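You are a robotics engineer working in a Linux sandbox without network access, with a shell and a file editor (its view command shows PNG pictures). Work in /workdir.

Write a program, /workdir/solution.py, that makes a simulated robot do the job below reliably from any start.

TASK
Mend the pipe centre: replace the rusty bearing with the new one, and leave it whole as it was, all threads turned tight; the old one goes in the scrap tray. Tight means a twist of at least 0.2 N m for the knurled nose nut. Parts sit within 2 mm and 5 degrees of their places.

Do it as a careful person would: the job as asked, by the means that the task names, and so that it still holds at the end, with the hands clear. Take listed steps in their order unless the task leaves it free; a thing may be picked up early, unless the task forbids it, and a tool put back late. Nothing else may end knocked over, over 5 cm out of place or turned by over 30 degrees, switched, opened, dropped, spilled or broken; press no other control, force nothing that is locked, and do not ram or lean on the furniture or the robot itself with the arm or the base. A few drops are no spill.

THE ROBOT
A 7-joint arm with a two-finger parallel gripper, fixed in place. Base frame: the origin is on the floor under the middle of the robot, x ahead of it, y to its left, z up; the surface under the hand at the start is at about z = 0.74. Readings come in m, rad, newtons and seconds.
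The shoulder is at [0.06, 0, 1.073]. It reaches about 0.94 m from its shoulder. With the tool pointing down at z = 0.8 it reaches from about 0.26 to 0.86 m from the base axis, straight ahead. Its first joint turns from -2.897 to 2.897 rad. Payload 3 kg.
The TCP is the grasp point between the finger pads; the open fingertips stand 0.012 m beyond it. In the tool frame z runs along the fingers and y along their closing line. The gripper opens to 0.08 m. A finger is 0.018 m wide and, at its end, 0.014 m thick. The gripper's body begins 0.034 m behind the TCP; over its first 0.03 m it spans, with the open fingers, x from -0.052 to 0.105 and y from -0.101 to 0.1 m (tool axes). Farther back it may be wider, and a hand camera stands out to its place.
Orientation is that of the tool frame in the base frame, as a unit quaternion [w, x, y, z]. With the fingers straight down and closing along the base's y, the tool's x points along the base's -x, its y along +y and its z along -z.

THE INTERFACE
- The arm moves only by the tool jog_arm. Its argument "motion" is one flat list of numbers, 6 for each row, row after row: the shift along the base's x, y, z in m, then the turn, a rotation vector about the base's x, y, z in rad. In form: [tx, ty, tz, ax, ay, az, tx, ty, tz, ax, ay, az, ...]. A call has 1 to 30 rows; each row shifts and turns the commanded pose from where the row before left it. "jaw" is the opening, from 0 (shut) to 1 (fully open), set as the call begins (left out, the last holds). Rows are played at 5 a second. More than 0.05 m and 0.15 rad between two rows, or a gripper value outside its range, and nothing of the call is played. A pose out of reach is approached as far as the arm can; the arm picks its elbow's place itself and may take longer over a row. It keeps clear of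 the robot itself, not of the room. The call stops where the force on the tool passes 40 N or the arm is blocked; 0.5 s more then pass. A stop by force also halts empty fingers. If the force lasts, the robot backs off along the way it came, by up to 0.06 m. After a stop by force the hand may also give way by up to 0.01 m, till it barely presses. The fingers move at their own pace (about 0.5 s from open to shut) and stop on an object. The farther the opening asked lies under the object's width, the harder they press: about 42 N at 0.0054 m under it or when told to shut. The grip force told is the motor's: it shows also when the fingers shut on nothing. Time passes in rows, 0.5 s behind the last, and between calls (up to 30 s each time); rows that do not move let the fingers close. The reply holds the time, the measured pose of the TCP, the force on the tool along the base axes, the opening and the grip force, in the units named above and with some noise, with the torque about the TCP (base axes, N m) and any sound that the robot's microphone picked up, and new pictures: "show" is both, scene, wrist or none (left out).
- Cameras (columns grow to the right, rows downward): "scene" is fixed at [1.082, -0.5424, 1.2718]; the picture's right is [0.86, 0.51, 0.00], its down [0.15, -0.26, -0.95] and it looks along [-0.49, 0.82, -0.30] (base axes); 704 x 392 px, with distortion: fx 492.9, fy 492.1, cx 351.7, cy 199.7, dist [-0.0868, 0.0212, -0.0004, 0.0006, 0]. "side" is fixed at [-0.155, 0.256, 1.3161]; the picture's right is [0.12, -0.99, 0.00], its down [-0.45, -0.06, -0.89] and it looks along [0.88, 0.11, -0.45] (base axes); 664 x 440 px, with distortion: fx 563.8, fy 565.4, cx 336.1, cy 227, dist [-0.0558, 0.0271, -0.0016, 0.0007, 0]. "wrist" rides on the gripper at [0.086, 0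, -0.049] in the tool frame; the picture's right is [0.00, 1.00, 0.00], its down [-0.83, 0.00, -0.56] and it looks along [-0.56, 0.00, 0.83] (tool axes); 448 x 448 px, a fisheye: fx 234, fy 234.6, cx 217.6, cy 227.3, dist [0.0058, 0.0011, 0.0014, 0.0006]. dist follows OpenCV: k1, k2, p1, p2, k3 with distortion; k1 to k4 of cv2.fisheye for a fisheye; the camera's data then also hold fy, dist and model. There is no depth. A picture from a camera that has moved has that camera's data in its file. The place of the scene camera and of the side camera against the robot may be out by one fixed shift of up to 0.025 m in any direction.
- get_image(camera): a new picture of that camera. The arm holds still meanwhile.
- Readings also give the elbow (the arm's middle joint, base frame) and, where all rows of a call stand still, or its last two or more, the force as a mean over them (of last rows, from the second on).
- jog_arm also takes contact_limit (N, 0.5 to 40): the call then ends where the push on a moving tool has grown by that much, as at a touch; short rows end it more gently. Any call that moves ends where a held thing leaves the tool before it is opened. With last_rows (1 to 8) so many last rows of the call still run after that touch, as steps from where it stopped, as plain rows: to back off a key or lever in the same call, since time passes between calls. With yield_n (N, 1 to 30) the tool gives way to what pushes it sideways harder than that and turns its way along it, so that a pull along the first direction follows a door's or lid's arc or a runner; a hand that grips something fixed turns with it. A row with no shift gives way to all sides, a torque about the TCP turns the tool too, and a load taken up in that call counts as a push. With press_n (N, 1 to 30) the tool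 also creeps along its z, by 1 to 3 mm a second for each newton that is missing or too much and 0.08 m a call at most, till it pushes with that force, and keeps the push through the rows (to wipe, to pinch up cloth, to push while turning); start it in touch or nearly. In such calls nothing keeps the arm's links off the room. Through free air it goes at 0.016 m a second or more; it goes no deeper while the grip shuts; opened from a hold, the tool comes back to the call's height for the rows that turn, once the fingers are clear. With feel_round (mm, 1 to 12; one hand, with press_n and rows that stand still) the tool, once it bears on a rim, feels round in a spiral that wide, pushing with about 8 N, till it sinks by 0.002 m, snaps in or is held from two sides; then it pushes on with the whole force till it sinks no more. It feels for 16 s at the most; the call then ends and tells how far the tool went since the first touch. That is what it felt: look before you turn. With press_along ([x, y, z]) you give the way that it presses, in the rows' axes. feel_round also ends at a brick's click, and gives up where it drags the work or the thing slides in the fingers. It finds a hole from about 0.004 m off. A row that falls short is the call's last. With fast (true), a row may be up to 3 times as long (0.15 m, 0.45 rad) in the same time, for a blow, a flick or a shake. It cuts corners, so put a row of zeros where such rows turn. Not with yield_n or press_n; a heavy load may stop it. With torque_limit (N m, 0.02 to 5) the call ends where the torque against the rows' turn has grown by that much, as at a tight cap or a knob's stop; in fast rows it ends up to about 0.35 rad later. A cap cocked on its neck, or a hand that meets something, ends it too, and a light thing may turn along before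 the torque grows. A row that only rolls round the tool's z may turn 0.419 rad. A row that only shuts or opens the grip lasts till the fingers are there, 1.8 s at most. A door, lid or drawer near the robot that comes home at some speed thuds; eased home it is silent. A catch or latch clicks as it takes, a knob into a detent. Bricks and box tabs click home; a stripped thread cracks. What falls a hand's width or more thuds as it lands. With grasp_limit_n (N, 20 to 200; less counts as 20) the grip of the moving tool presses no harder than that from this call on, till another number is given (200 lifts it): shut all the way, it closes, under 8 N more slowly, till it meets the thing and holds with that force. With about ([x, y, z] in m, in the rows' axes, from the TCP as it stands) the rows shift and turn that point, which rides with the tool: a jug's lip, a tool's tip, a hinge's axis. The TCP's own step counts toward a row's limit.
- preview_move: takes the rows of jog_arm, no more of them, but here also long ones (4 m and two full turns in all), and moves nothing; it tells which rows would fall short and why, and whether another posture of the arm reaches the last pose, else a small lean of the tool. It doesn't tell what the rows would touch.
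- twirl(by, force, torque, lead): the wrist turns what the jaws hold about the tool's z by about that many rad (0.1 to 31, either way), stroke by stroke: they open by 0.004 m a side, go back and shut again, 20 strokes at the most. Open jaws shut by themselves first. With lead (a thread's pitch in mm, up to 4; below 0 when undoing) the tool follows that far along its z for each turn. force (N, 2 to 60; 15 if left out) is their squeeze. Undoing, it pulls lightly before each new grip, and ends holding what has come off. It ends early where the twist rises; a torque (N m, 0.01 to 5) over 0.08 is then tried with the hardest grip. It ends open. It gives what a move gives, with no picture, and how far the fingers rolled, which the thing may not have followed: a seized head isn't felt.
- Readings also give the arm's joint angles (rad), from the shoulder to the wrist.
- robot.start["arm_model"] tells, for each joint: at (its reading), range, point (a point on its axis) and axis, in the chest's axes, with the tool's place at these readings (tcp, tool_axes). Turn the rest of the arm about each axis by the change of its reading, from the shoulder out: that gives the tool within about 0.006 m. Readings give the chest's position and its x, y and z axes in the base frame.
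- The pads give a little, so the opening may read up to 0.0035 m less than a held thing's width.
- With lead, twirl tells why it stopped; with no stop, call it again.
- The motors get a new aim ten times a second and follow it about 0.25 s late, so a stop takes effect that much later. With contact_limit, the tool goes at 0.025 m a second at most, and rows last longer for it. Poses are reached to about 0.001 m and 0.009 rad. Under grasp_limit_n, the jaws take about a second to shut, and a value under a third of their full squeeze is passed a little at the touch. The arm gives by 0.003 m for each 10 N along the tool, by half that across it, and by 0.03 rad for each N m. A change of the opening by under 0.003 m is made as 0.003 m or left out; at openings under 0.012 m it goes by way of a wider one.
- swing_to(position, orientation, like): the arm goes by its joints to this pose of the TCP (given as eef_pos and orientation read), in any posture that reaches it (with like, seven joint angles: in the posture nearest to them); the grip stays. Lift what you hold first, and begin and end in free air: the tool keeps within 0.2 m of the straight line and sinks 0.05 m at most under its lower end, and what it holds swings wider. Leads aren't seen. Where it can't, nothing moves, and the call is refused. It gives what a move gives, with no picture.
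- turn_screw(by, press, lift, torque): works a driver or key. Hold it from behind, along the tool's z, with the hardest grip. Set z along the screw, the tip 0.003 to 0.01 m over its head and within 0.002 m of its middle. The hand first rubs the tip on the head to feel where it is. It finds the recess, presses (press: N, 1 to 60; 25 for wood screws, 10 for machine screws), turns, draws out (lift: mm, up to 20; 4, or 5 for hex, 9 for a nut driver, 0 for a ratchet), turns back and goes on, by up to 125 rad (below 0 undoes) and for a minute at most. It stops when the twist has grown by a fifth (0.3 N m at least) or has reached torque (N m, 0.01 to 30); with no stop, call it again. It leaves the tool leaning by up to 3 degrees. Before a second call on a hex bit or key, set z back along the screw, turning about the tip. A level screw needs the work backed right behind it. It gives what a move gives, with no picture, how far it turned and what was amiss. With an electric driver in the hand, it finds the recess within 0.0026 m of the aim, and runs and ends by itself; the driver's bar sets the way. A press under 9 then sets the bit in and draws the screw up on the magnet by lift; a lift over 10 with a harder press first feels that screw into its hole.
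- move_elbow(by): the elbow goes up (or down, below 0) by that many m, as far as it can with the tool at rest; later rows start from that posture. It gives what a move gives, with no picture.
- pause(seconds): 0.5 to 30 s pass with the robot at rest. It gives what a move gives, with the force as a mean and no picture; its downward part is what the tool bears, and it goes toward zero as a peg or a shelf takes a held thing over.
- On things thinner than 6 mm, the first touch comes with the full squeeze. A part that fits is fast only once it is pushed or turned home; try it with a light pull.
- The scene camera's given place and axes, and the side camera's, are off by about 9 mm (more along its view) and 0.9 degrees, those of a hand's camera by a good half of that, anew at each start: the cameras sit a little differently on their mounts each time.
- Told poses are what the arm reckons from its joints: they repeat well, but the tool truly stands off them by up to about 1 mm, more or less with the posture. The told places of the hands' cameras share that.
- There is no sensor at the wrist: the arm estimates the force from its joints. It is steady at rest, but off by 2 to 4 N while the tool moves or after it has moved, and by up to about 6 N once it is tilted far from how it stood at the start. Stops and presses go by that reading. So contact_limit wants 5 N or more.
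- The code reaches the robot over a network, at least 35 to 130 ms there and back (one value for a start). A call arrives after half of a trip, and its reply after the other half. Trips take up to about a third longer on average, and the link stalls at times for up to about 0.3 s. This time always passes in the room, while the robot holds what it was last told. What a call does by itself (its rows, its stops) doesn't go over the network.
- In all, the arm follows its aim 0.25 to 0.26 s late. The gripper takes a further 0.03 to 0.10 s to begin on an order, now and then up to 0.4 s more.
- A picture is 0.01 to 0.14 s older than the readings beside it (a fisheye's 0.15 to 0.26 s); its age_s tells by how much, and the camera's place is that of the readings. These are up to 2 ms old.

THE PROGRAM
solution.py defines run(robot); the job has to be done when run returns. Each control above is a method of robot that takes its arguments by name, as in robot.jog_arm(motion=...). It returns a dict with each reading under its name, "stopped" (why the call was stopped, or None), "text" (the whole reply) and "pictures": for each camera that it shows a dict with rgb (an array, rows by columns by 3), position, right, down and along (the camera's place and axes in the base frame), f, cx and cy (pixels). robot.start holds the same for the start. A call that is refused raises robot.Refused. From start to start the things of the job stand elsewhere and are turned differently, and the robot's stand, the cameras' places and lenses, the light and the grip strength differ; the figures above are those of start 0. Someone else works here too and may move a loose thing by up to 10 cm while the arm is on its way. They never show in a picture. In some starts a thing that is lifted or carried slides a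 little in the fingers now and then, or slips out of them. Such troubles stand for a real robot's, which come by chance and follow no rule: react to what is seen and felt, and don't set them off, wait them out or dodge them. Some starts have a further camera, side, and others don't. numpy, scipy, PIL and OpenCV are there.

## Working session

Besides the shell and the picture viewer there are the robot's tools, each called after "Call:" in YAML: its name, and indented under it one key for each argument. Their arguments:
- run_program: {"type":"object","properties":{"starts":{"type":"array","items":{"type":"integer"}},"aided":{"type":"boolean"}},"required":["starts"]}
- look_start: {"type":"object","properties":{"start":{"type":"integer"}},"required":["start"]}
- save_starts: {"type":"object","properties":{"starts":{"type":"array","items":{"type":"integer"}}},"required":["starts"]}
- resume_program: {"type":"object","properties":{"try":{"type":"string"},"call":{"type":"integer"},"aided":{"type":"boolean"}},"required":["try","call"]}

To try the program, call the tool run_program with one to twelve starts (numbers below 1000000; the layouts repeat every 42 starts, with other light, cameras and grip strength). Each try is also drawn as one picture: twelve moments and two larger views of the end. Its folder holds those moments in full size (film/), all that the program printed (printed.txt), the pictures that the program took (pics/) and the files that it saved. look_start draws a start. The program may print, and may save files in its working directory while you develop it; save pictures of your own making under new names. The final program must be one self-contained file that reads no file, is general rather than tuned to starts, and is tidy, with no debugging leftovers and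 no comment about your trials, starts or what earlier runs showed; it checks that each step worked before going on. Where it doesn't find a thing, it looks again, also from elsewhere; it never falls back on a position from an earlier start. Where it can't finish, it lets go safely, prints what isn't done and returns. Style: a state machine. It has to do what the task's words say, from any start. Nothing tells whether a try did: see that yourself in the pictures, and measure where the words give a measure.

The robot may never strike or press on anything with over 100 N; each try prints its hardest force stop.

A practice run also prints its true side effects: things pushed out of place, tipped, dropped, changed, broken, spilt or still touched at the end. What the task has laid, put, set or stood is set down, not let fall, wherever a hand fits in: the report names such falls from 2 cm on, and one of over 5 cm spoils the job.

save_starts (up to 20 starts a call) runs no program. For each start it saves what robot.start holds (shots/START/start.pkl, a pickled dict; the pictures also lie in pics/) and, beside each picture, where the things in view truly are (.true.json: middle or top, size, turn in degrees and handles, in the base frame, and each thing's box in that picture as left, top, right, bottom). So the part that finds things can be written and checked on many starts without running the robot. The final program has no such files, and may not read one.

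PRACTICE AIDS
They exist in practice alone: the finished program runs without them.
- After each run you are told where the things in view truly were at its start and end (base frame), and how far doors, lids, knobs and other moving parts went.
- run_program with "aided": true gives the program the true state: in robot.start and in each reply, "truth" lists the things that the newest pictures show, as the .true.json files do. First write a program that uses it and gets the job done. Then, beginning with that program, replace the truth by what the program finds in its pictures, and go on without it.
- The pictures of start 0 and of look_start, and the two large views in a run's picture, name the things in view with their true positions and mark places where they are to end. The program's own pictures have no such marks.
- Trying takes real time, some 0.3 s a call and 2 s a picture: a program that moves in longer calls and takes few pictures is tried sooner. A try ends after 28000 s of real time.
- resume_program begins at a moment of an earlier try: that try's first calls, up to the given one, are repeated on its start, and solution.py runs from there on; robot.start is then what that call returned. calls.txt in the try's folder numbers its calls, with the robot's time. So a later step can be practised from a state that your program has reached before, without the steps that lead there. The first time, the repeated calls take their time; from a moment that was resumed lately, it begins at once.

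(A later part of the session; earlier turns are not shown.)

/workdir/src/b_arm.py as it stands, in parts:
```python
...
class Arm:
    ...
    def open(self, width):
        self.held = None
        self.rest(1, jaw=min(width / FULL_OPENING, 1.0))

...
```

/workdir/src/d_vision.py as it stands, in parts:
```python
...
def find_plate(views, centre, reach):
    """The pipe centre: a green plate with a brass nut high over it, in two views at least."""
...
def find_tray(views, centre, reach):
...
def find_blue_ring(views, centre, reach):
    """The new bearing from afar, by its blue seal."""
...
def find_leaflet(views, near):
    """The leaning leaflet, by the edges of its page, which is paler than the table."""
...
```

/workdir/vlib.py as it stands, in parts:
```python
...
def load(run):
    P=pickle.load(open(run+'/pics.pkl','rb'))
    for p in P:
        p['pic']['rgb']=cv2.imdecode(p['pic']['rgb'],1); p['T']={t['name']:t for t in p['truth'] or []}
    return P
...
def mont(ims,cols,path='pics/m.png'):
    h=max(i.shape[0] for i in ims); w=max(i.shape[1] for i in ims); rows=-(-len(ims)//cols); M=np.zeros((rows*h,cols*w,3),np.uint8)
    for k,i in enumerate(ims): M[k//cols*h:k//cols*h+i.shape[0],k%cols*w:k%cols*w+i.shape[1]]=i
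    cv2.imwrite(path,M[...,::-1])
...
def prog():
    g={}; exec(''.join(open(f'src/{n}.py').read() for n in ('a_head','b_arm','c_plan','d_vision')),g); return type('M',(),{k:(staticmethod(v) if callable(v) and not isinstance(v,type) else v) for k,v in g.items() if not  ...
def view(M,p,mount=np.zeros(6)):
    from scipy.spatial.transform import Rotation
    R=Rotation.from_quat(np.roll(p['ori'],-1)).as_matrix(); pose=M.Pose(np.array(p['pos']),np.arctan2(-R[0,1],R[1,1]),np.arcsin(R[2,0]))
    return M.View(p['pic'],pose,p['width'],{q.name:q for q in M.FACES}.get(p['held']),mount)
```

```bash
cd /workdir && cat src/e_job.py
```

```text
# ---------------------------------------------------------------- the job

HOVER = TABLE + 0.135         # the TCP height for looking and carrying
STROKE = (-1.25, 2.85)        # the hand's turn at the ends of a stroke on the nut, from the arm's bearing
STROKE_ANGLE = STROKE[1] - STROKE[0]
STROKE_LEAD = PITCH * STROKE_ANGLE / (2 * np.pi)
TIGHT = 0.2                   # N m
ATTEMPTS = 6


def room_for(part):
    """An opening that goes round the part with ease."""
    return min(2 * part.radius + 0.022, FULL_OPENING)


class Job:
    """The state machine: each state is a method that does one step, checks it and returns the next state."""

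    def __init__(self, robot):
        self.arm = Arm(robot)
        self.planner = Planner(robot.start)
        self.eyes = Eyes()
        self.plate = self.tray = self.leaflet = None
        self.spindle = None
        self.level = TABLE                    # the table top, as the arm feels it
        self.mounted = [RUSTY, *BUILD[1:]]    # on the spindle, from the bottom up
        self.proud = 0.0                      # how far the topmost of them stands above its seat
        self.lying = {}                       # the parts on the table, with their places
        self.lost = None
        self.part = NUT
        self.foot, self.grip_tilt = np.zeros(3), 0.0    # of the held part, in the tool frame
        self.axis_lines = []
        self.threaded, self.tight = True, True
        self.measured = self.scrapped = self.centred = self.misfit = False
        self.failures = Counter()

    def run(self):
        state = self.survey
        while state:
            try:
                state = state()
            except (Trouble, self.arm.robot.Refused) as trouble:
                print(f"{state.__name__}, {self.part.name}: {trouble}")
                if isinstance(trouble, Dropped):
                    self.lost = self.part
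                self.failures[state.__name__, self.part] += 1
                if state == self.give_up:
                    break
                state = self.back_off if self.failures[state.__name__, self.part] < ATTEMPTS else self.give_up
        self.report()

    def report(self):
        left = [] if self.scrapped else ["the rusty bearing is not in the scrap tray"]
        left += [f"the {part.name} is not in its place" for part in BUILD if part not in self.mounted]
        left += [] if self.tight else ["the nose nut is not tight"]
        print("Not done: " + "; ".join(left) if left else "Done: the pipe centre is mended.")

    # ------------------------------------------------------------ what the states share

    def obstacles(self, but=None):
        """Points on all that stands on the table; but names a part, or the spindle, to leave out."""
        clouds = [np.array([[0.0, 0.0, -1.0]])]
        if self.leaflet:
            clouds.append(self.leaflet.to_base(leaflet_points()))
        if self.tray:
            length, width, height = TRAY_SIZE
            rim = lattice((-length / 2, length / 2, 14), (-width / 2, width / 2, 11), (height, height, 1))
            clouds.append(self.tray.to_base(rim[(np.abs(rim[:, :2]) > (length / 2 - 0.001, width / 2 - 0.001)).any(1)]))
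        if self.plate:
            length, width, height = PLATE_SIZE
            clouds.append(self.plate.to_base(lattice((-length / 2, length / 2, 11), (-width / 2, width / 2, 9),
                                                     (height, height, 1))))
        if self.spindle is not None and but != "spindle":
            clouds += [disc(self.spindle, 0.025, TABLE + 0.02), disc(self.spindle, 0.025, TABLE + NEW.seat)]
            clouds += [disc(self.spindle, 0.0085, TABLE + z) for z in (0.055, SMALL.seat)]
            clouds += [disc(self.spindle, 0.005, TABLE + z) for z in (COLLAR.seat, SPINDLE_TIP)]
            clouds += [disc(self.spindle, part.radius, TABLE + part.seat + part.height) for part in self.mounted]
        clouds += [disc(xy, part.radius, TABLE + part.height) for part, xy in self.lying.items() if part != but]
        return np.vstack(clouds + [self.eyes.clutter()])

    def choose(self, choices, opening, but=None):
        return self.planner.best(choices, self.obstacles(but), opening, self.arm.aim.yaw, self.arm.held)

    def travel(self, goal):
        arm = self.arm
        for pose in self.planner.way(arm.aim, goal, self.obstacles(), arm.opening, arm.held):
            if np.linalg.norm(pose.p - arm.aim.p) + abs(pose.yaw - arm.aim.yaw) + abs(pose.tilt - arm.aim.tilt) > 1e-4:
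                arm.go(pose, pace=0.03 if arm.held else 0.045)
        arm.trim()

    def above(self, pose, z):
        return self.planner.within_reach(pose.at(z))

    def descend(self, pose, last=0.012):
        """Down to the pose with open jaws, the last of the way gently."""
        self.arm.go(pose.raised(last), pace=0.02)
        if self.arm.lower(pose.p[2], limit=10) > 0.003:
            raise Trouble("something is in the way of the fingers")

    def take_hold(self, part, foot):
        """Grips the part and notes where its foot is in the hand."""
        self.arm.grip(part)
        self.foot = self.arm.rot.T @ (foot - self.arm.position) * (1, 0, 1)
        self.grip_tilt, self.centred = self.arm.aim.tilt, False
        self.lying.pop(part, None)

    def placing(self, xy, z, yaw):
        """The pose that has the held part upright with its foot at this point."""
        pose = Pose(np.zeros(3), yaw, self.grip_tilt)
        return pose._replace(p=point(xy, z) - pose.rot @ self.foot)

    def over_spindle(self, z, opening):
        """An upright pose on the spindle's axis."""
        poses = self.choose([[Pose(point(self.spindle, z), yaw)] for yaw in self.planner.yaws(self.spindle)],
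                            opening, but="spindle")
        if not poses:
            raise Trouble("the spindle cannot be reached")
        return poses[0]

    def note_axis(self):
        """Jaws that are shut on the nut have the spindle's axis in their middle plane; several such planes fix it."""
        normal = self.arm.rot[:2, 1]
        self.axis_lines.append([*normal, normal @ self.arm.position[:2]])
        lines = np.array(self.axis_lines[-8:])
        prior = 0.05 * np.c_[np.eye(2), self.spindle]
        lines = np.vstack([lines, prior])
        self.spindle = np.linalg.lstsq(lines[:, :2], lines[:, 2], rcond=None)[0]

    def feel_top(self, start, lowest, force, opening):
        """Sets the fingertips down on both sides of the spindle; tells the height of what they meet."""
        arm = self.arm
        arm.go(Pose(point(self.spindle, max(start + FINGERTIP, arm.aim.p[2])), arm.aim.yaw))
        arm.open(opening)
        arm.go(arm.aim.at(start + FINGERTIP), pace=0.02)
        arm.lower(lowest + FINGERTIP - 0.003)
        top = arm.press(force, floor=lowest + FINGERTIP - 0.002) - FINGERTIP
        arm.go(Pose(point(self.spindle, top + FINGERTIP + 0.006), arm.aim.yaw), pace=0.01)
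        return top

    def set_down(self, pose):
        """Lowers the held part till it stands, and lets go; tells where it stands."""
        arm, part = self.arm, self.arm.held
        arm.go(pose.raised(0.018), pace=0.02)
        if arm.lower(pose.p[2] - 0.005) < 0.0015:
            raise Trouble("there is nothing to stand it on")
        arm.relax()
        xy = (arm.position + arm.rot @ self.foot)[:2]
        arm.open(room_for(part))
        return xy

    def free_spot(self, part):
        """A place on the bare table near the spindle, where the hand can turn round; cramped only if it must be."""
        spots = [xy for xy in lattice((-0.44, 0.44, 45), (-0.44, 0.44, 45)) + self.spindle
                 if 0.42 < span(xy, self.planner.shoulder) < 0.785 and span(xy, self.spindle) > 0.14
                 and self.eyes.bare_radius(xy) > 0.055]
        spots.sort(key=lambda xy: span(xy, self.spindle) + max(0.0, 0.12 - self.eyes.bare_radius(xy)))
        obstacles = self.obstacles()
        for within, apart, wide_apart, margin, share in ((0.3, 0.095, 0.14, 0.015, 1.0), (0.7, 0.08, 0.1, 0.005, 0.7)):
            for xy in spots:
                if span(xy, self.spindle) > within or span(xy, self.tray.xy) < 0.13 or any(
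                        span(xy, other) < (wide_apart if {part, near} & {CONE, NEW} else apart)
                        for near, other in self.lying.items()):
                    continue
                gaps = [self.planner.clearance(Pose(point(xy, TABLE + part.hold), yaw), obstacles, room_for(part))
                        for yaw in self.planner.yaws(xy, np.pi / 6)]
                if np.mean(np.array(gaps) > margin) >= share:
                    return xy
        raise Trouble("there is no room on the table")

    def look_at(self, xy, z=HOVER, yaw=None):
        """A picture from over the place, or from as near to that as the arm gets."""
        yaws = self.planner.yaws(xy) if yaw is None else [yaw]
        for height in (z, z + 0.05, z + 0.12, z + 0.25):
            poses = self.choose([[self.above(Pose(point(xy, 0), yaw), height)] for yaw in yaws], FULL_OPENING)
            if poses:
                self.travel(poses[0])
                break
        return self.arm.look()

    # ------------------------------------------------------------ states: finding things

    def survey(self):
        arm, planner = self.arm, self.planner
        arm.open(FULL_OPENING)
        arm.go(arm.aim.at(TABLE + 0.41))
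        bearings = [-0.4, 0.35, 1.1]
        if planner.bearing(arm.position) > 0.35:
            bearings.reverse()
        for bearing in bearings:
            arm.go(Pose(planner.polar(bearing, 0.5, TABLE + 0.41), bearing))
            self.eyes.add_overview(arm.look())
        self.plate = self.eyes.find_plate()
        bearing = planner.bearing(self.plate.xy)
        arm.go(Pose(planner.polar(bearing, min(span(self.plate.xy, planner.shoulder), 0.72), TABLE + 0.38), bearing))
        self.eyes.add_overview(arm.look())
        self.plate, self.tray, self.leaflet = self.eyes.find_plate(), self.eyes.find_tray(), self.eyes.find_leaflet()
        self.spindle = self.plate.xy
        self.lying[NEW] = self.eyes.find_new_bearing()
        return self.measure

    def measure(self):
        """Finds the spindle's axis from close by, and the height of the nut by touch."""
        arm, top = self.arm, NUT.seat + NUT.height
        bearing = self.planner.bearing(self.spindle)
        views = []
        for height, yaw in ((0.12, 0.0), (0.045, 0.0), (0.045, 2.6), (0.045, 1.2), (0.045, STROKE[0])):
            self.travel(self.above(Pose(point(self.spindle, 0), bearing + yaw), TABLE + top + height))
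            views.append(arm.look())
        self.spindle = self.eyes.calibrate(views, self.spindle)
        felt = self.feel_top(TABLE + top + 0.012, TABLE + top - 0.004, 8, 0.014)
        if abs(felt - top - TABLE) > 0.004:
            raise Trouble("the nut is not where it was seen")
        self.level, self.measured = felt - top, True
        return self.decide

    def decide(self):
        """Picks the next step from where the parts are."""
        if not self.measured:
            return self.survey
        if self.lost:
            return self.search
        if self.arm.held:
            return self.scrap if self.part == RUSTY else self.fit if self.centred else self.park
        if RUSTY in self.lying:
            self.part = RUSTY
            return self.fetch
        if not self.scrapped or self.misfit:
            self.part = self.mounted[-1]
            return self.unscrew if self.threaded else self.take_off
        if self.threaded:
            return self.finish if self.tight else self.screw_down
        if self.proud:
            return self.seat
        self.part = BUILD[len(self.mounted)]
        return self.fetch

    def search(self):
        """Finds a part that has slipped from the fingers, on the spindle or on the table."""
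        arm, part = self.arm, self.part
        last = arm.position
        arm.open(FULL_OPENING)
        arm.go(arm.aim.at(max(arm.aim.p[2], HOVER)), pace=0.02)
        xy = self.eyes.find_part(part, self.look_at(last[:2], HOVER + 0.05), last[:2], 0.3)
        if xy is not None and span(xy, self.spindle) > 0.02:
            self.lying[part], self.lost = xy, None
            return self.decide
        if span(last, self.spindle) < 0.05:
            self.travel(self.over_spindle(HOVER, 0.021))
            seat = self.level + part.seat
            top = self.feel_top(self.level + SPINDLE_TIP + part.height + 0.004, seat + part.height, 6, 0.021)
            if top > seat + part.height - 0.0012:
                self.mounted.append(part)
                self.proud, self.lost = max(top - seat - part.height, 0.0001), None
                self.misfit = part == NUT or part.seat + self.proud > part.rim - 0.0015
                return self.decide
        raise Trouble("it is nowhere to be seen")

    # ------------------------------------------------------------ states: taking the centre apart

    def stroke(self, way):
        """Takes a fresh grip of the nut and turns it one stroke: up the thread for a way of 1, down for -1."""
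        arm, foot = self.arm, self.level + NUT.seat + self.proud
        self.over_nut(STROKE[way < 0])
        self.take_hold(NUT, point(self.spindle, foot))
        self.note_axis()
        rise = np.clip(self.proud + way * STROKE_LEAD, 0, THREAD) - self.proud
        arm.roll(way * STROKE_ANGLE, rise)
        self.note_axis()
        self.proud += rise

    def over_nut(self, turned):
        """Brings the open jaws round the nut, turned so far from the arm's bearing."""
        arm = self.arm
        pose = Pose(point(self.spindle, self.level + NUT.seat + self.proud + NUT.hold),
                    self.planner.bearing(self.spindle) + turned)
        arm.open(room_for(NUT))
        if span(arm.aim.p, pose.p) > 0.005 or abs(arm.aim.tilt) > 0.03:
            self.travel(pose.at(HOVER))
        arm.roll(pose.yaw - arm.aim.yaw)
        arm.trim()
        arm.go(pose, pace=0.01)

    def unscrew(self):
        """Turns the nut off, stroke by stroke, till it comes away under a light pull."""
        self.tight = False
        for _ in range(16):
            self.stroke(1)
            if self.proud > THREAD - 3 * STROKE_LEAD and self.comes_away():
                self.threaded = False
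                return self.lift_off
        raise Trouble("the nut does not come off")

    def comes_away(self):
        """Tries the held nut with a light pull."""
        arm = self.arm
        pose, before = arm.aim, arm.position[2]
        arm.go(pose.raised(0.003))
        if arm.position[2] - before > 0.002:
            return True
        arm.go(pose)
        return False

    def take_off(self):
        arm, part = self.arm, self.part
        foot = point(self.spindle, self.level + part.seat + self.proud)
        if part.seat + self.proud + part.hold < SPINDLE_TIP - PALM + 0.001:
            pose = self.slanted_grip(foot)
        else:
            pose = self.over_spindle(foot[2] + part.hold, room_for(part))
        arm.open(room_for(part))
        self.travel(pose.raised(max(self.level + SPINDLE_TIP + 0.03 - pose.p[2], 0.03)))
        self.descend(pose)
        self.take_hold(part, foot)
        return self.lift_off

    def slanted_grip(self, foot):
        """The lowest bearing sits too deep for the upright hand: the palm would meet the spindle's tip."""
        choices = []
        for yaw in self.planner.yaws(foot):
            pose = Pose(np.zeros(3), yaw, np.radians(30))
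            pose = pose._replace(p=foot + 0.005 * UP - pose.rot @ (0.003, 0, 0.009))
            choices.append([pose, pose.raised(0.075)])
        poses = self.choose(choices, room_for(self.part), but="spindle")
        if not poses:
            raise Trouble("the bearing cannot be reached")
        return poses[0]

    def lift_off(self):
        """Draws the gripped part straight up off the spindle."""
        arm, part = self.arm, self.part
        rise = SPINDLE_TIP - part.seat - self.proud + 0.016
        self.mounted.pop()
        self.proud, self.misfit = 0.0, False
        arm.go(arm.aim.raised(min(rise, 0.024)), pace=0.003)
        if rise > 0.024:
            arm.go(arm.aim.raised(rise - 0.024), pace=0.008)
        return self.scrap if part == RUSTY else self.park

    def park(self):
        arm, part = self.arm, self.part
        spot = self.free_spot(part)
        poses = [self.placing(spot, self.level, yaw) for yaw in self.planner.yaws(spot)]
        poses = self.choose([[pose, pose.at(HOVER)] for pose in poses], room_for(part))
        if not poses:
            raise Trouble("the parking place cannot be reached")
        self.travel(poses[1])
        arm.look()
        self.lying[part] = self.set_down(poses[0])
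        arm.go(arm.aim.at(HOVER))
        arm.look()
        return self.decide

    def scrap(self):
        arm = self.arm
        self.tray = self.eyes.find_tray(self.look_at(self.tray.xy, HOVER + 0.06))
        inward = -heading(self.planner.bearing(self.tray.xy))
        poses = None
        for shift in (0.0, 0.015):
            choices = []
            for yaw in self.planner.yaws(self.tray.xy):
                for tilt in np.radians([-15, 0, 10, 20, 30]):
                    pose = Pose(np.zeros(3), yaw, tilt)
                    slant = tilt - self.grip_tilt
                    foot = point(self.tray.xy + shift * inward, self.level + TRAY_FLOOR + RUSTY.radius * abs(np.sin(slant)))
                    pose = pose._replace(p=foot - pose.rot @ self.foot)
                    if abs(slant) < 0.6:
                        choices.append([pose, self.above(pose, HOVER)])
            poses = poses or self.choose(choices, 2 * RUSTY.radius + 0.01)
        if not poses:
            raise Trouble("the tray cannot be reached")
        self.travel(poses[1])
        self.set_down(poses[0])
        arm.go(poses[0].raised(0.03), pace=0.02)
        arm.go(poses[1])
        arm.look()
        self.scrapped = True
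        return self.decide

    # ------------------------------------------------------------ states: building it up

    def fetch(self):
        """Picks a part off the table. Two grips, a quarter turn apart, centre it in the jaws."""
        arm, part = self.arm, self.part
        arm.open(FULL_OPENING)
        xy = self.eyes.find_part(part, self.look_at(self.lying[part]), self.lying[part], 0.13)
        if xy is None:
            self.lost = part
            del self.lying[part]
            return self.search
        moved = span(xy, self.lying[part])
        self.lying[part] = xy
        if moved > 0.03:
            return self.fetch
        opening, yaws = room_for(part), self.planner.yaws(xy)
        grips = [Pose(point(xy, self.level + part.hold), yaw) for yaw in yaws]
        poses = self.choose([[grip.turned(share * side) for share in (0, 0.25, 0.5, 0.75, 1)] + [grip.at(HOVER)]
                             for grip in grips for side in (np.pi / 2, -np.pi / 2)
                             if yaws.min() <= grip.yaw + side <= yaws.max()], opening, but=part)
        if not poses:
            return self.fetch_awkward
        arm.open(opening)
        self.travel(poses[-1])
        self.descend(poses[0])
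        arm.grip(part)
        normal = arm.rot[:2, 1]
        xy = xy + normal * (normal @ (arm.position[:2] - xy))
        arm.open(opening)
        arm.roll(poses[4].yaw - poses[0].yaw)
        self.take_hold(part, point(xy, self.level))
        arm.go(arm.aim.at(self.level + SPINDLE_TIP + part.hold + 0.016), pace=0.02)
        self.centred = True
        return self.decide

    def fetch_awkward(self):
        """Picks up a part that lies far off or hemmed in, with any slant of the hand, to park it in the open."""
        arm, part = self.arm, self.part
        xy, opening = self.lying[part], 2 * part.radius + 0.018
        choices = []
        for yaw in self.planner.yaws(xy):
            for tilt in np.radians(np.arange(-15, 46, 5)):
                pose = Pose(np.zeros(3), yaw, tilt)
                corner = pose.rot @ (-0.009 * np.sign(tilt), 0, FINGERTIP)
                tip = pose.rot @ (-0.004 * tilt, 0, FINGERTIP)
                pose = pose._replace(p=point(xy - tip[:2], self.level + part.hold - FINGERTIP - corner[2]))
                choices.append([pose, self.above(pose, pose.p[2] + 0.03), self.above(pose, HOVER)])
        poses = self.choose(choices, opening, but=part)
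        if not poses:
            raise Trouble("it lies where the hand cannot get at it")
        arm.open(opening)
        self.travel(poses[2])
        arm.go(poses[1], pace=0.02)
        self.descend(poses[0])
        self.take_hold(part, point(xy, self.level))
        arm.go(poses[1], pace=0.01)
        arm.go(poses[2], pace=0.02)
        return self.scrap if part == RUSTY else self.park

    def fit(self):
        """Threads the held part on the spindle and pushes it down as far as the hand can follow."""
        arm, part = self.arm, self.part
        self.centred = False
        seat = self.level + part.seat + (THREAD - 0.002 if part == NUT else 0.0)
        yaw = self.over_spindle(seat + part.hold, room_for(part)).yaw
        if part == NUT:
            yaw = self.planner.bearing(self.spindle) + STROKE[1]
        entry = self.placing(self.spindle, self.level + SPINDLE_TIP + 0.004, yaw)
        floor = max(self.placing(self.spindle, seat, yaw).p[2], self.level + SPINDLE_TIP - PALM + 0.005)
        self.travel(entry.raised(0.012))
        arm.look()
        arm.go(entry.raised(0.005))
        arm.trim()
        arm.go(entry)
        arm.lower(floor - 0.001)
        if not self.past_rim():
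            arm.rest(3, press_n=9, feel_round=4)
            arm.lower(floor - 0.001)
        if not self.past_rim():
            raise Trouble("it does not go on to the spindle")
        if part == NUT:
            return self.start_nut
        if arm.position[2] > floor + 0.002:
            arm.press(0.75 * part.push, floor + 0.002)
        self.mounted.append(part)
        self.proud = max(self.foot_height() - part.seat, 0.0001)
        arm.relax()
        arm.open(room_for(part))
        return self.seat

    def foot_height(self):
        return self.arm.position[2] + (self.arm.rot @ self.foot)[2] - self.level

    def past_rim(self):
        return self.foot_height() < self.part.rim - 0.0015

    def seat(self):
        """Presses the topmost part home with the fingertips and checks its height."""
        part = self.part = self.mounted[-1]
        home = self.level + part.seat + part.height
        top = self.feel_top(home + self.proud + 0.006, home, part.push, 0.022 if part == NEW else 0.016)
        self.proud = top - home
        if abs(self.proud) > 0.0013:
            self.misfit = self.failures["seat", part] % 2 == 1
            raise Trouble(f"it stands {1000 * self.proud:.1f} mm above its seat")
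        self.proud = 0.0
        self.arm.go(self.arm.aim.at(HOVER))
        return self.decide

    def start_nut(self):
        """Turns the nut on to the thread under a light push, and tries it with a pull."""
        arm = self.arm
        for attempt in range(3):
            if attempt:
                self.over_nut(STROKE[1])
                self.take_hold(NUT, point(self.spindle, self.level + NUT.seat + self.proud))
            self.proud = self.foot_height() - NUT.seat
            arm.press(NUT.push)
            arm.roll(-STROKE_ANGLE, -STROKE_LEAD, swing=0.25)
            arm.relax()
            pose = arm.aim
            if not self.comes_away():
                self.mounted.append(NUT)
                self.threaded, self.proud = True, THREAD - STROKE_LEAD
                arm.open(room_for(NUT))
                return self.screw_down
            arm.go(pose)
        raise Trouble("the thread does not catch")

    def screw_down(self):
        for _ in range(int(self.proud / STROKE_LEAD) + 2):
            self.stroke(-1)
        return self.tighten

    def tighten(self):
        """Turns the nut with the hardest grip till the pads slip, measures that twist, and feels that it is home."""
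        arm, home = self.arm, self.level + NUT.seat + NUT.height

        def mean_twist():
            twists = []
            for _ in range(18):
                arm.roll(-0.06)
                twists.append(arm.twist)
            return np.mean(twists[4:])

        self.over_nut(1.4)
        idle = mean_twist()
        self.over_nut(1.4)
        arm.grip(NUT)
        twist = mean_twist() - idle
        arm.open(room_for(NUT))
        self.proud = max(self.feel_top(home + THREAD + 0.003, home, 8, 0.014) - home, 0.0)
        if self.proud > 0.001:
            self.misfit = twist > TIGHT / 2
            raise Trouble(f"it stands {1000 * self.proud:.1f} mm above its seat")
        if twist < TIGHT:
            raise Trouble(f"it turns under {twist:.2f} N m")
        print(f"The nose nut holds against {twist:.2f} N m.")
        self.tight = True
        return self.decide

    # ------------------------------------------------------------ states: ends and troubles

    def finish(self):
        self.arm.go(self.above(self.arm.aim, HOVER + 0.06))
        self.arm.open(FULL_OPENING)
        return None

    def back_off(self):
        """After a trouble: lets go of what is on the spindle, and draws the hand up."""
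        arm = self.arm
        if not arm.held or self.part in self.mounted:
            arm.open(min(max(arm.opening + 0.02, room_for(self.part)), FULL_OPENING))
        arm.go(self.above(arm.aim, max(arm.aim.p[2], HOVER + 0.01)), pace=0.01)
        return self.decide

    def give_up(self):
        """Sets down what is held and takes the hand away."""
        self.back_off()
        if self.arm.held:
            self.park()
        return self.finish()


def run(robot):
    Job(robot).run()
```

```bash
cd /workdir && cat src/dev.py build.sh lg.sh vlib.py vt1.py
```

```text
# ================================================================ development only
import pickle, traceback, time
class Tap:
    def __init__(s, robot):
        s.r=robot; s.start=robot.start; s.Refused=robot.Refused; s.n=0; s.f=open('log.txt','w'); s.pics=[]; s.truth={}; s.job=None; s.note_truth(robot.start)
    def note_truth(s,r):
        for t in r.get('truth') or []: s.truth[t['name']]=t
    def w(s,*a): s.f.write(' '.join(map(str,a))+'\n'); s.f.flush()
    def jog_arm(s,**k):
        import sys
        fr=sys._getframe(1); names=[]
        while fr and fr.f_code.co_name!='run': names.append(fr.f_code.co_name); fr=fr.f_back
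        names=[n for n in names[::-1] if n not in('jog','move','go')]
        m=np.reshape(k['motion'],(-1,6)); o={a:b for a,b in k.items() if a!='motion'}
        r=s.r.jog_arm(**k); s.n+=1; s.note_truth(r)
        arm=s.job.arm; old=arm.reading; arm.reading=r; P=arm.pose; F=arm.force; arm.reading=old
        e=(P.p-arm.aim.p)*1000
        extra=[l for l in r['text'].split('\n') if not l.startswith(('clock','eef_pos','orientation','ft_force','wrist_torque','width','finger_force','joint angles','elbow','chest','truth','joints allow','stopped','mean force','stops so far'))]
        s.w(f"{s.n} t{r['clock']:.0f} {'.'.join(names)}[{s.job.part.name.split()[0]}] n{len(m)} p{P.p[0]:.4f},{P.p[1]:.4f},{P.p[2]:.4f} e{e[0]:.1f},{e[1]:.1f},{e[2]:.1f} y{P.yaw:.3f}({P.yaw-arm.aim.yaw:+.3f}) t{P.tilt:.3f} F{F[0]:.0f},{F[1]:.0f},{F[2]:.1f} T{r['wrist_torque'][2]:.2f} w{1000*r['width']:.1f} g{r['finger_force']:.0f} el{np.cross(np.r_[heading(s.job.planner.bearing(P.p)),0],np.array(r['elbow'])-s.job.planner.shoulder)[2]:+.2f}",o or '',(r['stopped'] or ''),*extra)
        if r.get('pictures'):
            s.pics.append(dict(n=s.n,state=names,part=s.job.part.name,pic=r['pictures']['wrist'],truth=r.get('truth'),pos=r['eef_pos'],ori=r['orientation'],width=r['width'],held=arm.held and arm.held.name,lying={p.name:v for p,v in s.job.lying.items()},spindle=s.job.spindle))
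        return r
TRUE={NUT:'knurled nose nut',COLLAR:'retaining collar',CONE:'centre cone',SMALL:'small front bearing',SPACER:'bearing spacer',RUSTY:'rusty bearing',NEW:'new bearing'}
class TrueEyes:
    def __init__(s,tap): s.t=tap; s.rng=np.random.default_rng(1)
    def place(s,n):
        t=s.t.truth.get(n)
        return t and Place(np.array((t.get('centre') or t['top'])[:2]),np.radians(t['yaw']))
    def add_overview(s,p): pass
    def find_plate(s): return s.place('centre cone')
    def find_tray(s,p=None): return s.place('centre scrap')
    def find_leaflet(s): return s.place('leaflet')
    def find_new_bearing(s): return s.place('new bearing').xy
    def calibrate(s,v,xy): return s.place('knurled nose nut').xy+s.rng.normal(0,.0007,2)
    def clutter(s): return np.zeros((0,3))
    def bare_radius(s,xy):
        t=s.place('shim case')
        return min(.2,span(t.xy,xy)-.09) if t else .2
    def find_part(s,part,pic,near,within):
        t=s.place(TRUE[part]); s.t.w('   truth',s.t.truth.get(TRUE[part]))
        return t.xy+s.rng.normal(0,.001,2) if t and span(t.xy,near)<within else None
if 'Eyes' not in globals():
    class Eyes: pass
def run(robot):
    tap=Tap(robot); job=Job(tap); tap.job=job
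    if USE_TRUTH: job.eyes=TrueEyes(tap)
    import builtins
    def pr(*a,**k): builtins.print(f'#{tap.n}',*[str(x)[:150] for x in a]); tap.w('###',*a)
    globals()['print']=pr
    try:
        DEV_HOOK(job,tap)
        job.run()
    except Exception: builtins.print(traceback.format_exc()[-900:]); tap.w(traceback.format_exc())
    finally:
        tap.w('FINAL',{k:(v.get('centre'),v.get('yaw'),v.get('tilt')) for k,v in tap.truth.items()})
        tap.w('spindle',job.spindle,'level',job.level)
        for p in tap.pics: p['pic']=dict(p['pic'],rgb=cv2.imencode('.png',p['pic']['rgb'])[1])
        pickle.dump(tap.pics,open('pics.pkl','wb'))
def DEV_HOOK(job,tap): pass
#!/bin/bash
# build.sh final | dev | truth [hook.py]
cd /workdir
cat src/a_head.py src/b_arm.py src/c_plan.py $(ls src/d_*.py 2>/dev/null) src/e_job.py > solution.py
if [ "$1" != final ]; then
  cat src/dev.py >> solution.py
  [ "$1" = truth ] && echo "USE_TRUTH=True" >> solution.py || echo "USE_TRUTH=False" >> solution.py
  [ -n "$2" ] && cat $2 >> solution.py
fi
python3 -c "import ast;ast.parse(open('solution.py').read())" && wc -l solution.py
#!/bin/bash
# lg.sh run_dir regex : compact log lines
grep -E "$2" $1/log.txt | awk '{ if ($1 ~ /^[0-9]+$/) { split($5,p,","); s=""; for(i=14;i<=NF&&i<=22;i++) s=s" "$i; print $1,$3,"z"p[3],$6,$8,$9,$11,substr(s,1,60)} else print substr($0,1,200)}'
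import pickle,glob,numpy as np,cv2
np.set_printoptions(precision=4,suppress=True,linewidth=200)
def load(run):
    P=pickle.load(open(run+'/pics.pkl','rb'))
    for p in P:
        p['pic']['rgb']=cv2.imdecode(p['pic']['rgb'],1); p['T']={t['name']:t for t in p['truth'] or []}
    return P
def proj(pic,P):
    d=P-pic['position']; c=np.stack([d@pic['right'],d@pic['down'],d@pic['along']],-1)
    r=np.hypot(c[...,0],c[...,1])+1e-12; th=np.arctan2(r,c[...,2]); k=pic['dist']
    td=th*(1+k[0]*th**2+k[1]*th**4+k[2]*th**6+k[3]*th**8)
    return np.stack([pic['cx']+pic['f']*td*c[...,0]/r,pic['cy']+pic['fy']*td*c[...,1]/r],-1)
def rect(pic,xy,z,half,res):
    g=np.arange(-half,half+res/2,res); X,Y=np.meshgrid(xy[0]+g,xy[1]-g); uv=proj(pic,np.stack([X,Y,0*X+z],-1)).astype(np.float32)
    return cv2.remap(pic['rgb'],uv[...,0],uv[...,1],cv2.INTER_CUBIC)
def mont(ims,cols,path='pics/m.png'):
    h=max(i.shape[0] for i in ims); w=max(i.shape[1] for i in ims); rows=-(-len(ims)//cols); M=np.zeros((rows*h,cols*w,3),np.uint8)
    for k,i in enumerate(ims): M[k//cols*h:k//cols*h+i.shape[0],k%cols*w:k%cols*w+i.shape[1]]=i
    cv2.imwrite(path,M[...,::-1])
TRUE={'nose nut':'knurled nose nut','collar':'retaining collar','cone':'centre cone','small bearing':'small front bearing','spacer':'bearing spacer','rusty bearing':'rusty bearing','new bearing':'new bearing'}
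def prog():
    g={}; exec(''.join(open(f'src/{n}.py').read() for n in ('a_head','b_arm','c_plan','d_vision')),g); return type('M',(),{k:(staticmethod(v) if callable(v) and not isinstance(v,type) else v) for k,v in g.items() if not k.startswith('__')})
def view(M,p,mount=np.zeros(6)):
    from scipy.spatial.transform import Rotation
    R=Rotation.from_quat(np.roll(p['ori'],-1)).as_matrix(); pose=M.Pose(np.array(p['pos']),np.arctan2(-R[0,1],R[1,1]),np.arcsin(R[2,0]))
    return M.View(p['pic'],pose,p['width'],{q.name:q for q in M.FACES}.get(p['held']),mount)
from vlib import *
import sys,time
M=prog(); parts={q.name:q for q in M.FACES}
for run in sys.argv[1:]:
    P=load(run); t0=time.time()
    T={}
    for p in P[:9]: T.update(p['T'])
    c=np.array(T['knurled nose nut']['centre'][:2])
    V=[view(M,p) for p in P if p['state'][0]=='measure'][:5]
    sc=[v.best_fit(M.NUT,c,.832)[1] for v in V]
    xy,mount=M.calibrate(V,c+[.006,-.005])
    print(run[-7:],'nut err',np.round((xy-P[-1]['spindle'])*1000,1),'mount',np.round(mount*1000,1),'scores',np.round(sc,2),end=' | ')
    for p in P:
        if p['state'][0]=='fetch':
            part=parts[p['part']]; t=np.array(p['T'][TRUE[part.name]]['centre'][:2]); v=view(M,p,mount)
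            f=v.find(part,t+[.02,.01],.13)
            print(part.name[:3],'NONE' if f is None else '%.1f/%.2f'%(np.linalg.norm(f-t)*1000,v.best_fit(part,f,.74)[1]),'(%.2f)'%max(v.best_fit(o,t,.74)[1] for o in M.FACES if o!=part),end=' ')
    print('%.0fs'%(time.time()-t0))
```

```bash
cd /workdir && ls runs | tr '\n' ' ' && cat > vt2.py <<'E'
from vlib import *
import sys
P=load(sys.argv[1])
S=[p for p in P if p['state'][0]=='survey']
for p in S: print(p['pos'],list(p['T']))
for k,t in {**S[0]['T'],**S[1]['T'],**S[2]['T'],**S[3]['T']}.items(): print(t)
mont([p['pic']['rgb'] for p in S],2)
E
python3 vt2.py runs/015_start16
```

```text
002_start1 004_start19 005_start19 006_start19 007_start19 008_start19 009_start19 010_start19 011_start1 011_start10 011_start12 011_start16 011_start26 011_start30 011_start31 011_start33 011_start36 011_start37 011_start4 011_start7 012_start0 012_start19 012_start26 013_start19 013_start26 014_start19 014_start26 014_start3 015_start1 015_start10 015_start12 015_start16 015_start22 015_start31 015_start36 015_start4 015_start7 015_start9 [0.2865, 0.445, 1.1502] ['new bearing', 'centre cone', 'retaining collar', 'knurled nose nut', 'centre scrap']
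[0.5298, 0.1712, 1.15] ['new bearing', 'centre cone', 'retaining collar', 'knurled nose nut', 'centre scrap']
[0.5205, -0.1948, 1.1504] ['new bearing', 'centre cone', 'retaining collar', 'knurled nose nut', 'centre scrap']
[0.5587, 0.4875, 1.1193] ['new bearing', 'centre cone', 'retaining collar', 'knurled nose nut', 'centre scrap', 'leaflet']
{'name': 'new bearing', 'centre': [0.425, 0.675, 0.746], 'size': [0.04, 0.04, 0.012], 'yaw': -120.0, 'tilt': 0, 'foot_top_z': [0.74, 0.752]}
{'name': 'centre cone', 'centre': [0.559, 0.488, 0.802], 'size': [0.058, 0.058, 0.041], 'yaw': -45.0, 'tilt': 0, 'foot_top_z': [0.782, 0.823]}
{'name': 'retaining collar', 'centre': [0.559, 0.488, 0.828], 'size': [0.028, 0.028, 0.008], 'yaw': -45.0, 'tilt': 0, 'foot_top_z': [0.824, 0.832]}
{'name': 'knurled nose nut', 'centre': [0.559, 0.488, 0.838], 'size': [0.026, 0.026, 0.012], 'yaw': -45.0, 'tilt': 0, 'foot_top_z': [0.832, 0.844]}
{'name': 'centre scrap', 'top': [0.85, 0.311, 0.744], 'size': [0.124, 0.094], 'yaw': -7.0}
{'name': 'leaflet', 'centre': [0.702, 0.713, 0.873], 'size': [0.42, 0.193, 0.265], 'yaw': -55.0, 'tilt': 0, 'foot_top_z': [0.74, 1.005]}
```

View /workdir/pics/m.png

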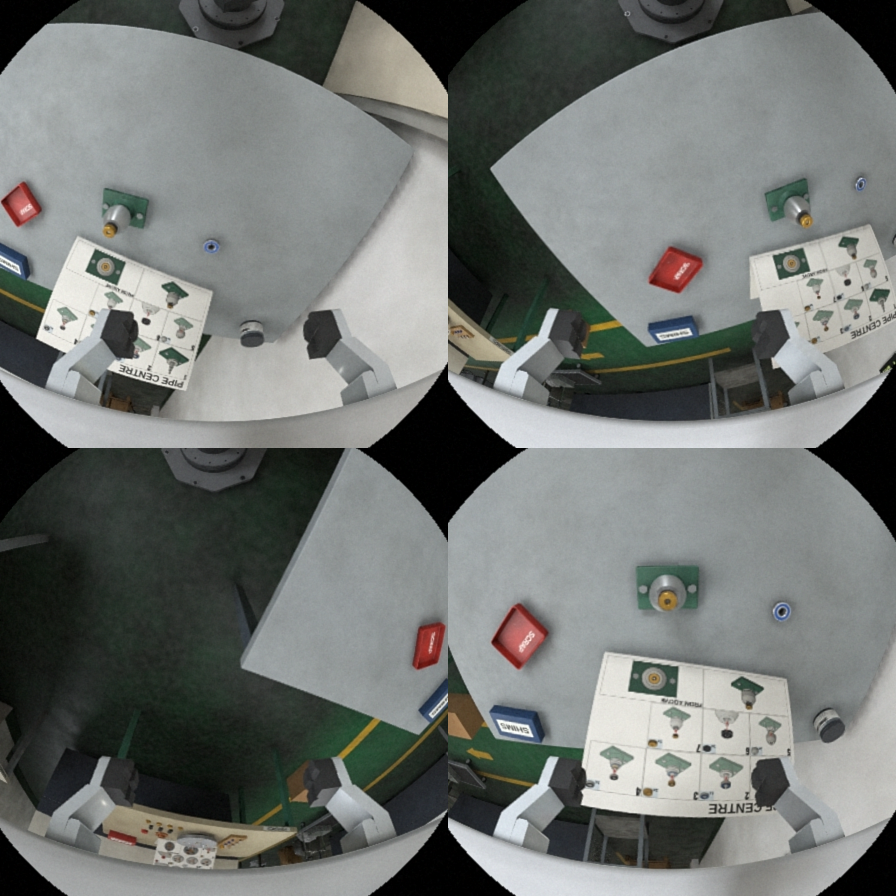

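```bash
cd /workdir && python3 - <<'E'
import pickle
L=pickle.load(open('runs/011_start1/log.pkl','rb'))
print(type(L),len(L))
for l in L: print({k:(v if k in('tag','eef_pos','pos','orientation') else type(v).__name__) for k,v in l.items()})
E
cat > vt3.py <<'E'
from vlib import *
import sys,time
M=prog()
def ang(a,per): return (np.degrees(a[0])-a[1]+per/2)%per-per/2
for run in sys.argv[1:]:
    P=load(run); T={}
    for p in P[:9]: T.update(p['T'])
    V=[view(M,p) for p in P if p['state'][0]=='survey']
    c=np.array(T['knurled nose nut']['centre'][:2]); t0=time.time()
    out=[run[-7:]]
    pl=M.find_plate(V[:3],np.array([.3,.2]),.75); t1=time.time()
    out+=['plate',None if pl is None else (np.round((pl.xy-c)*1000),round(ang((pl.yaw,T['centre cone']['yaw']),180))),'%.1fs'%(t1-t0)]
    tr=M.find_tray(V,c,.55); t2=time.time(); t=T['centre scrap']
    out+=['tray',None if tr is None else (np.round((tr.xy-t['top'][:2])*1000),round(ang((tr.yaw,t['yaw']),180))),'%.1fs'%(t2-t1)]
    b=M.find_blue_ring(V,c,.5); t3=time.time()
    out+=['ring',None if b is None else np.round((b-T['new bearing']['centre'][:2])*1000),'%.1fs'%(t3-t2)]
    lf=M.find_leaflet(V,c); t4=time.time(); t=T.get('leaflet')
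    out+=['leaf',None if lf is None else t and (np.round((lf.xy-t['centre'][:2])*1000),round(ang((lf.yaw,t['yaw']),360))),'%.1fs'%(t4-t3)]
    print(*out)
E
python3 vt3.py runs/013_* runs/015_*
```

```text
<class 'list'> 11
start19 plate (array([-3.,  1.]), -67) 0.9s tray (array([5., 6.]), -1) 0.3s ring [-0.  3.] 0.2s leaf (array([5., 4.]), -1) 1.2s
start26 plate (array([-5., -4.]), 68) 0.8s tray (array([-6.,  3.]), -2) 0.3s ring None 0.2s leaf (array([-0., -1.]), 0) 0.9s
_start1 plate (array([-4., -7.]), 68) 0.7s tray (array([-1., -3.]), 1) 0.3s ring [-4.  0.] 0.2s leaf (array([5., 1.]), 0) 0.9s
start10 plate (array([-3., -8.]), 68) 1.0s tray (array([ 3., -2.]), -4) 0.4s ring [ 5. -5.] 0.2s leaf (array([-2., -1.]), 0) 0.9s
start12 plate (array([ 1., -2.]), 68) 0.9s tray (array([6., 4.]), 0) 0.3s ring [2. 5.] 0.2s leaf (array([6., 8.]), 0) 0.9s
start16 plate (array([1., 5.]), 68) 0.8s tray (array([11.,  5.]), 0) 0.3s ring [ 5. 10.] 0.2s leaf (array([ 7., 10.]), 0) 0.9s
start22 plate (array([ -4., -10.]), -67) 0.8s tray (array([  0., -13.]), 0) 0.3s ring [  0. -10.] 0.2s leaf (array([  2., -11.]), 0) 1.2s
start31 plate (array([-5., -6.]), 68) 0.8s tray (array([-2.,  0.]), 2) 0.3s ring [-2. -3.] 0.1s leaf (array([1., 2.]), -1) 0.9s
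start36 plate (array([-6., -6.]), 68) 0.8s tray (array([ 2., -1.]), 0) 0.4s ring [-1. -4.] 0.2s leaf (array([ 5., -2.]), 1) 0.9s
_start4 plate (array([-8., -2.]), 68) 0.8s tray (array([1., 3.]), -1) 0.3s ring [-3. -2.] 0.2s leaf (array([1., 3.]), 0) 0.9s
_start7 plate None 0.8s tray (array([ 2., -2.]), 0) 0.3s ring [ 5. -2.] 0.2s leaf (array([7., 1.]), 1) 0.9s
_start9 plate (array([-3.,  6.]), -67) 0.8s tray (array([1., 9.]), -1) 0.3s ring [-1.  3.] 0.2s leaf (array([0., 6.]), 0) 0.9sTraceback (most recent call last):
  File "<stdin>", line 4, in <module>
AttributeError: 'tuple' object has no attribute 'items'
```

```bash
cd /workdir && cat > st.py <<'E'
import json,glob,pickle,numpy as np
for s in range(40):
    T={}
    for f in glob.glob(f'shots/{s}/pics/*.true.json'):
        d=json.load(open(f)); d=d if isinstance(d,list) else d.get('things') or list(d.values())[0]
        for t in d: T[t['name']]=t
    st=pickle.load(open(f'shots/{s}/start.pkl','rb')); sh=np.array([.06,0])
    def pol(p): p=np.array(p[:2])-sh; return '%5.2f/%.2f'%(np.arctan2(p[1],p[0]),np.hypot(*p))
    g=lambda n:pol(T[n].get('centre') or T[n]['top']) if n in T else '    -     '
    print('%2d'%s,'tcp',pol(st['eef_pos']),'%.2f'%st['eef_pos'][2],'nut',g('knurled nose nut'),'brg',g('new bearing'),'tray',g('centre scrap'),'leaf',g('leaflet'))
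E
python3 st.py
```

```text
 0 tcp  0.10/0.40 1.03 nut  0.92/0.70 brg  0.80/0.78 tray  0.62/0.70 leaf     -     
 1 tcp  0.95/0.52 1.05 nut  0.85/0.65 brg  1.13/0.88 tray  0.51/0.69 leaf  0.74/0.87
 2 tcp  1.49/0.40 1.11 nut  0.85/0.65 brg  1.01/0.73 tray  0.45/0.58 leaf     -     
 3 tcp  1.07/0.39 1.04 nut  0.93/0.65 brg  1.26/0.62 tray  0.50/0.75 leaf     -     
 4 tcp  1.06/0.53 1.07 nut  0.77/0.75 brg  0.97/0.81 tray  0.40/0.80 leaf     -     
 5 tcp  0.72/0.44 1.10 nut  1.00/0.66 brg  1.25/0.75 tray  0.50/0.56 leaf     -     
 6 tcp  0.88/0.39 1.13 nut  1.07/0.68 brg  0.94/0.55 tray  0.72/0.61 leaf     -     
 7 tcp  1.73/0.52 1.07 nut  0.77/0.72 brg  0.70/0.62 tray  1.26/0.75 leaf     -     
 8 tcp  0.91/0.47 1.06 nut  0.97/0.76 brg  1.14/0.77 tray  0.51/0.84 leaf     -     
 9 tcp -0.79/0.39 1.13 nut  0.00/0.58 brg  0.52/0.61 tray -0.53/0.56 leaf     -     
10 tcp  1.47/0.49 1.03 nut  0.77/0.72 brg  0.60/0.70 tray  1.23/0.65 leaf     -     
11 tcp  1.37/0.48 1.09 nut  1.07/0.68 brg  1.28/0.74 tray  0.65/0.75 leaf     -     
12 tcp  1.76/0.43 1.03 nut  1.00/0.66 brg  1.36/0.84 tray  0.62/0.61 leaf     -     
13 tcp  1.16/0.50 1.09 nut  0.85/0.65 brg  1.08/0.67 tray  0.45/0.82 leaf     -     
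14 tcp  0.61/0.50 1.10 nut  0.91/0.75 brg  1.04/0.67 tray  0.59/0.66 leaf     -     
15 tcp  1.32/0.51 1.08 nut  0.77/0.70 brg  0.73/0.59 tray  0.42/0.75 leaf     -     
16 tcp  0.62/0.49 1.05 nut  0.77/0.70 brg  1.08/0.77 tray  0.38/0.85 leaf     -     
17 tcp  1.22/0.50 1.03 nut  0.99/0.71 brg  1.36/0.74 tray  0.48/0.75 leaf     -     
18 tcp  0.56/0.39 1.05 nut  0.92/0.70 brg  1.14/0.74 tray  0.64/0.83 leaf     -     
19 tcp -0.02/0.44 1.09 nut  0.17/0.59 brg  0.31/0.69 tray -0.36/0.49 leaf     -     
20 tcp  1.52/0.37 1.05 nut  0.92/0.70 brg  1.15/0.75 tray  0.38/0.70 leaf     -     
21 tcp  1.23/0.45 1.11 nut  0.93/0.65 brg  1.12/0.67 tray  0.53/0.61 leaf     -     
22 tcp -0.63/0.44 1.02 nut  0.09/0.58 brg  0.30/0.65 tray -0.37/0.71 leaf     -     
23 tcp  1.06/0.45 1.06 nut  0.77/0.65 brg  1.02/0.59 tray  0.38/0.65 leaf     -     
24 tcp  1.66/0.55 1.07 nut  0.93/0.65 brg  1.32/0.53 tray  0.51/0.74 leaf     -     
25 tcp  0.94/0.49 1.07 nut  0.91/0.75 brg  1.04/0.81 tray  0.54/0.68 leaf     -     
26 tcp  1.37/0.50 1.09 nut  0.78/0.80 brg  1.14/0.73 tray  0.40/0.76 leaf     -     
27 tcp  0.32/0.35 1.07 nut  0.84/0.75 brg  1.01/0.77 tray  0.47/0.70 leaf     -     
28 tcp  0.92/0.47 1.10 nut  1.05/0.72 brg  1.16/0.78 tray  0.77/0.58 leaf     -     
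29 tcp  1.70/0.38 1.12 nut  0.85/0.70 brg  1.08/0.67 tray  0.53/0.61 leaf     -     
30 tcp  0.22/0.42 1.07 nut  0.66/0.73 brg  0.77/0.64 tray  0.26/0.73 leaf     -     
31 tcp  1.36/0.48 1.11 nut  0.93/0.65 brg  0.95/0.75 tray  0.64/0.80 leaf     -     
32 tcp  0.60/0.45 1.04 nut  0.85/0.65 brg  1.25/0.59 tray  0.52/0.69 leaf     -     
33 tcp  1.36/0.49 1.06 nut  0.77/0.72 brg  0.59/0.60 tray  1.11/0.72 leaf  0.73/0.40
34 tcp  1.50/0.55 1.05 nut  0.92/0.70 brg  1.13/0.70 tray  0.56/0.74 leaf     -     
35 tcp  1.00/0.53 1.06 nut  0.77/0.65 brg  1.01/0.68 tray  0.45/0.66 leaf     -     
36 tcp -0.13/0.39 1.07 nut  0.77/0.75 brg  0.75/0.83 tray  0.42/0.74 leaf     -     
37 tcp  0.81/0.46 1.05 nut  0.17/0.59 brg  0.39/0.60 tray -0.31/0.62 leaf     -     
38 tcp  0.59/0.43 1.05 nut  0.93/0.65 brg  0.78/0.52 tray  0.60/0.78 leaf     -     
39 tcp  1.73/0.49 1.11 nut  0.92/0.70 brg  1.28/0.71 tray  0.41/0.65 leaf     -     
```

```bash
cd /workdir && cat > vt4.py <<'E'
from vlib import *
ims=[]
for r,k in (('runs/015_start7',(0,1,3)),('runs/013_start26',(0,1,3))):
    P=load(r); S=[p for p in P if p['state'][0]=='survey']
    ims+=[S[i]['pic']['rgb'] for i in k]
mont(ims,3)
E
python3 vt4.py
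```

```text
(no output)
```

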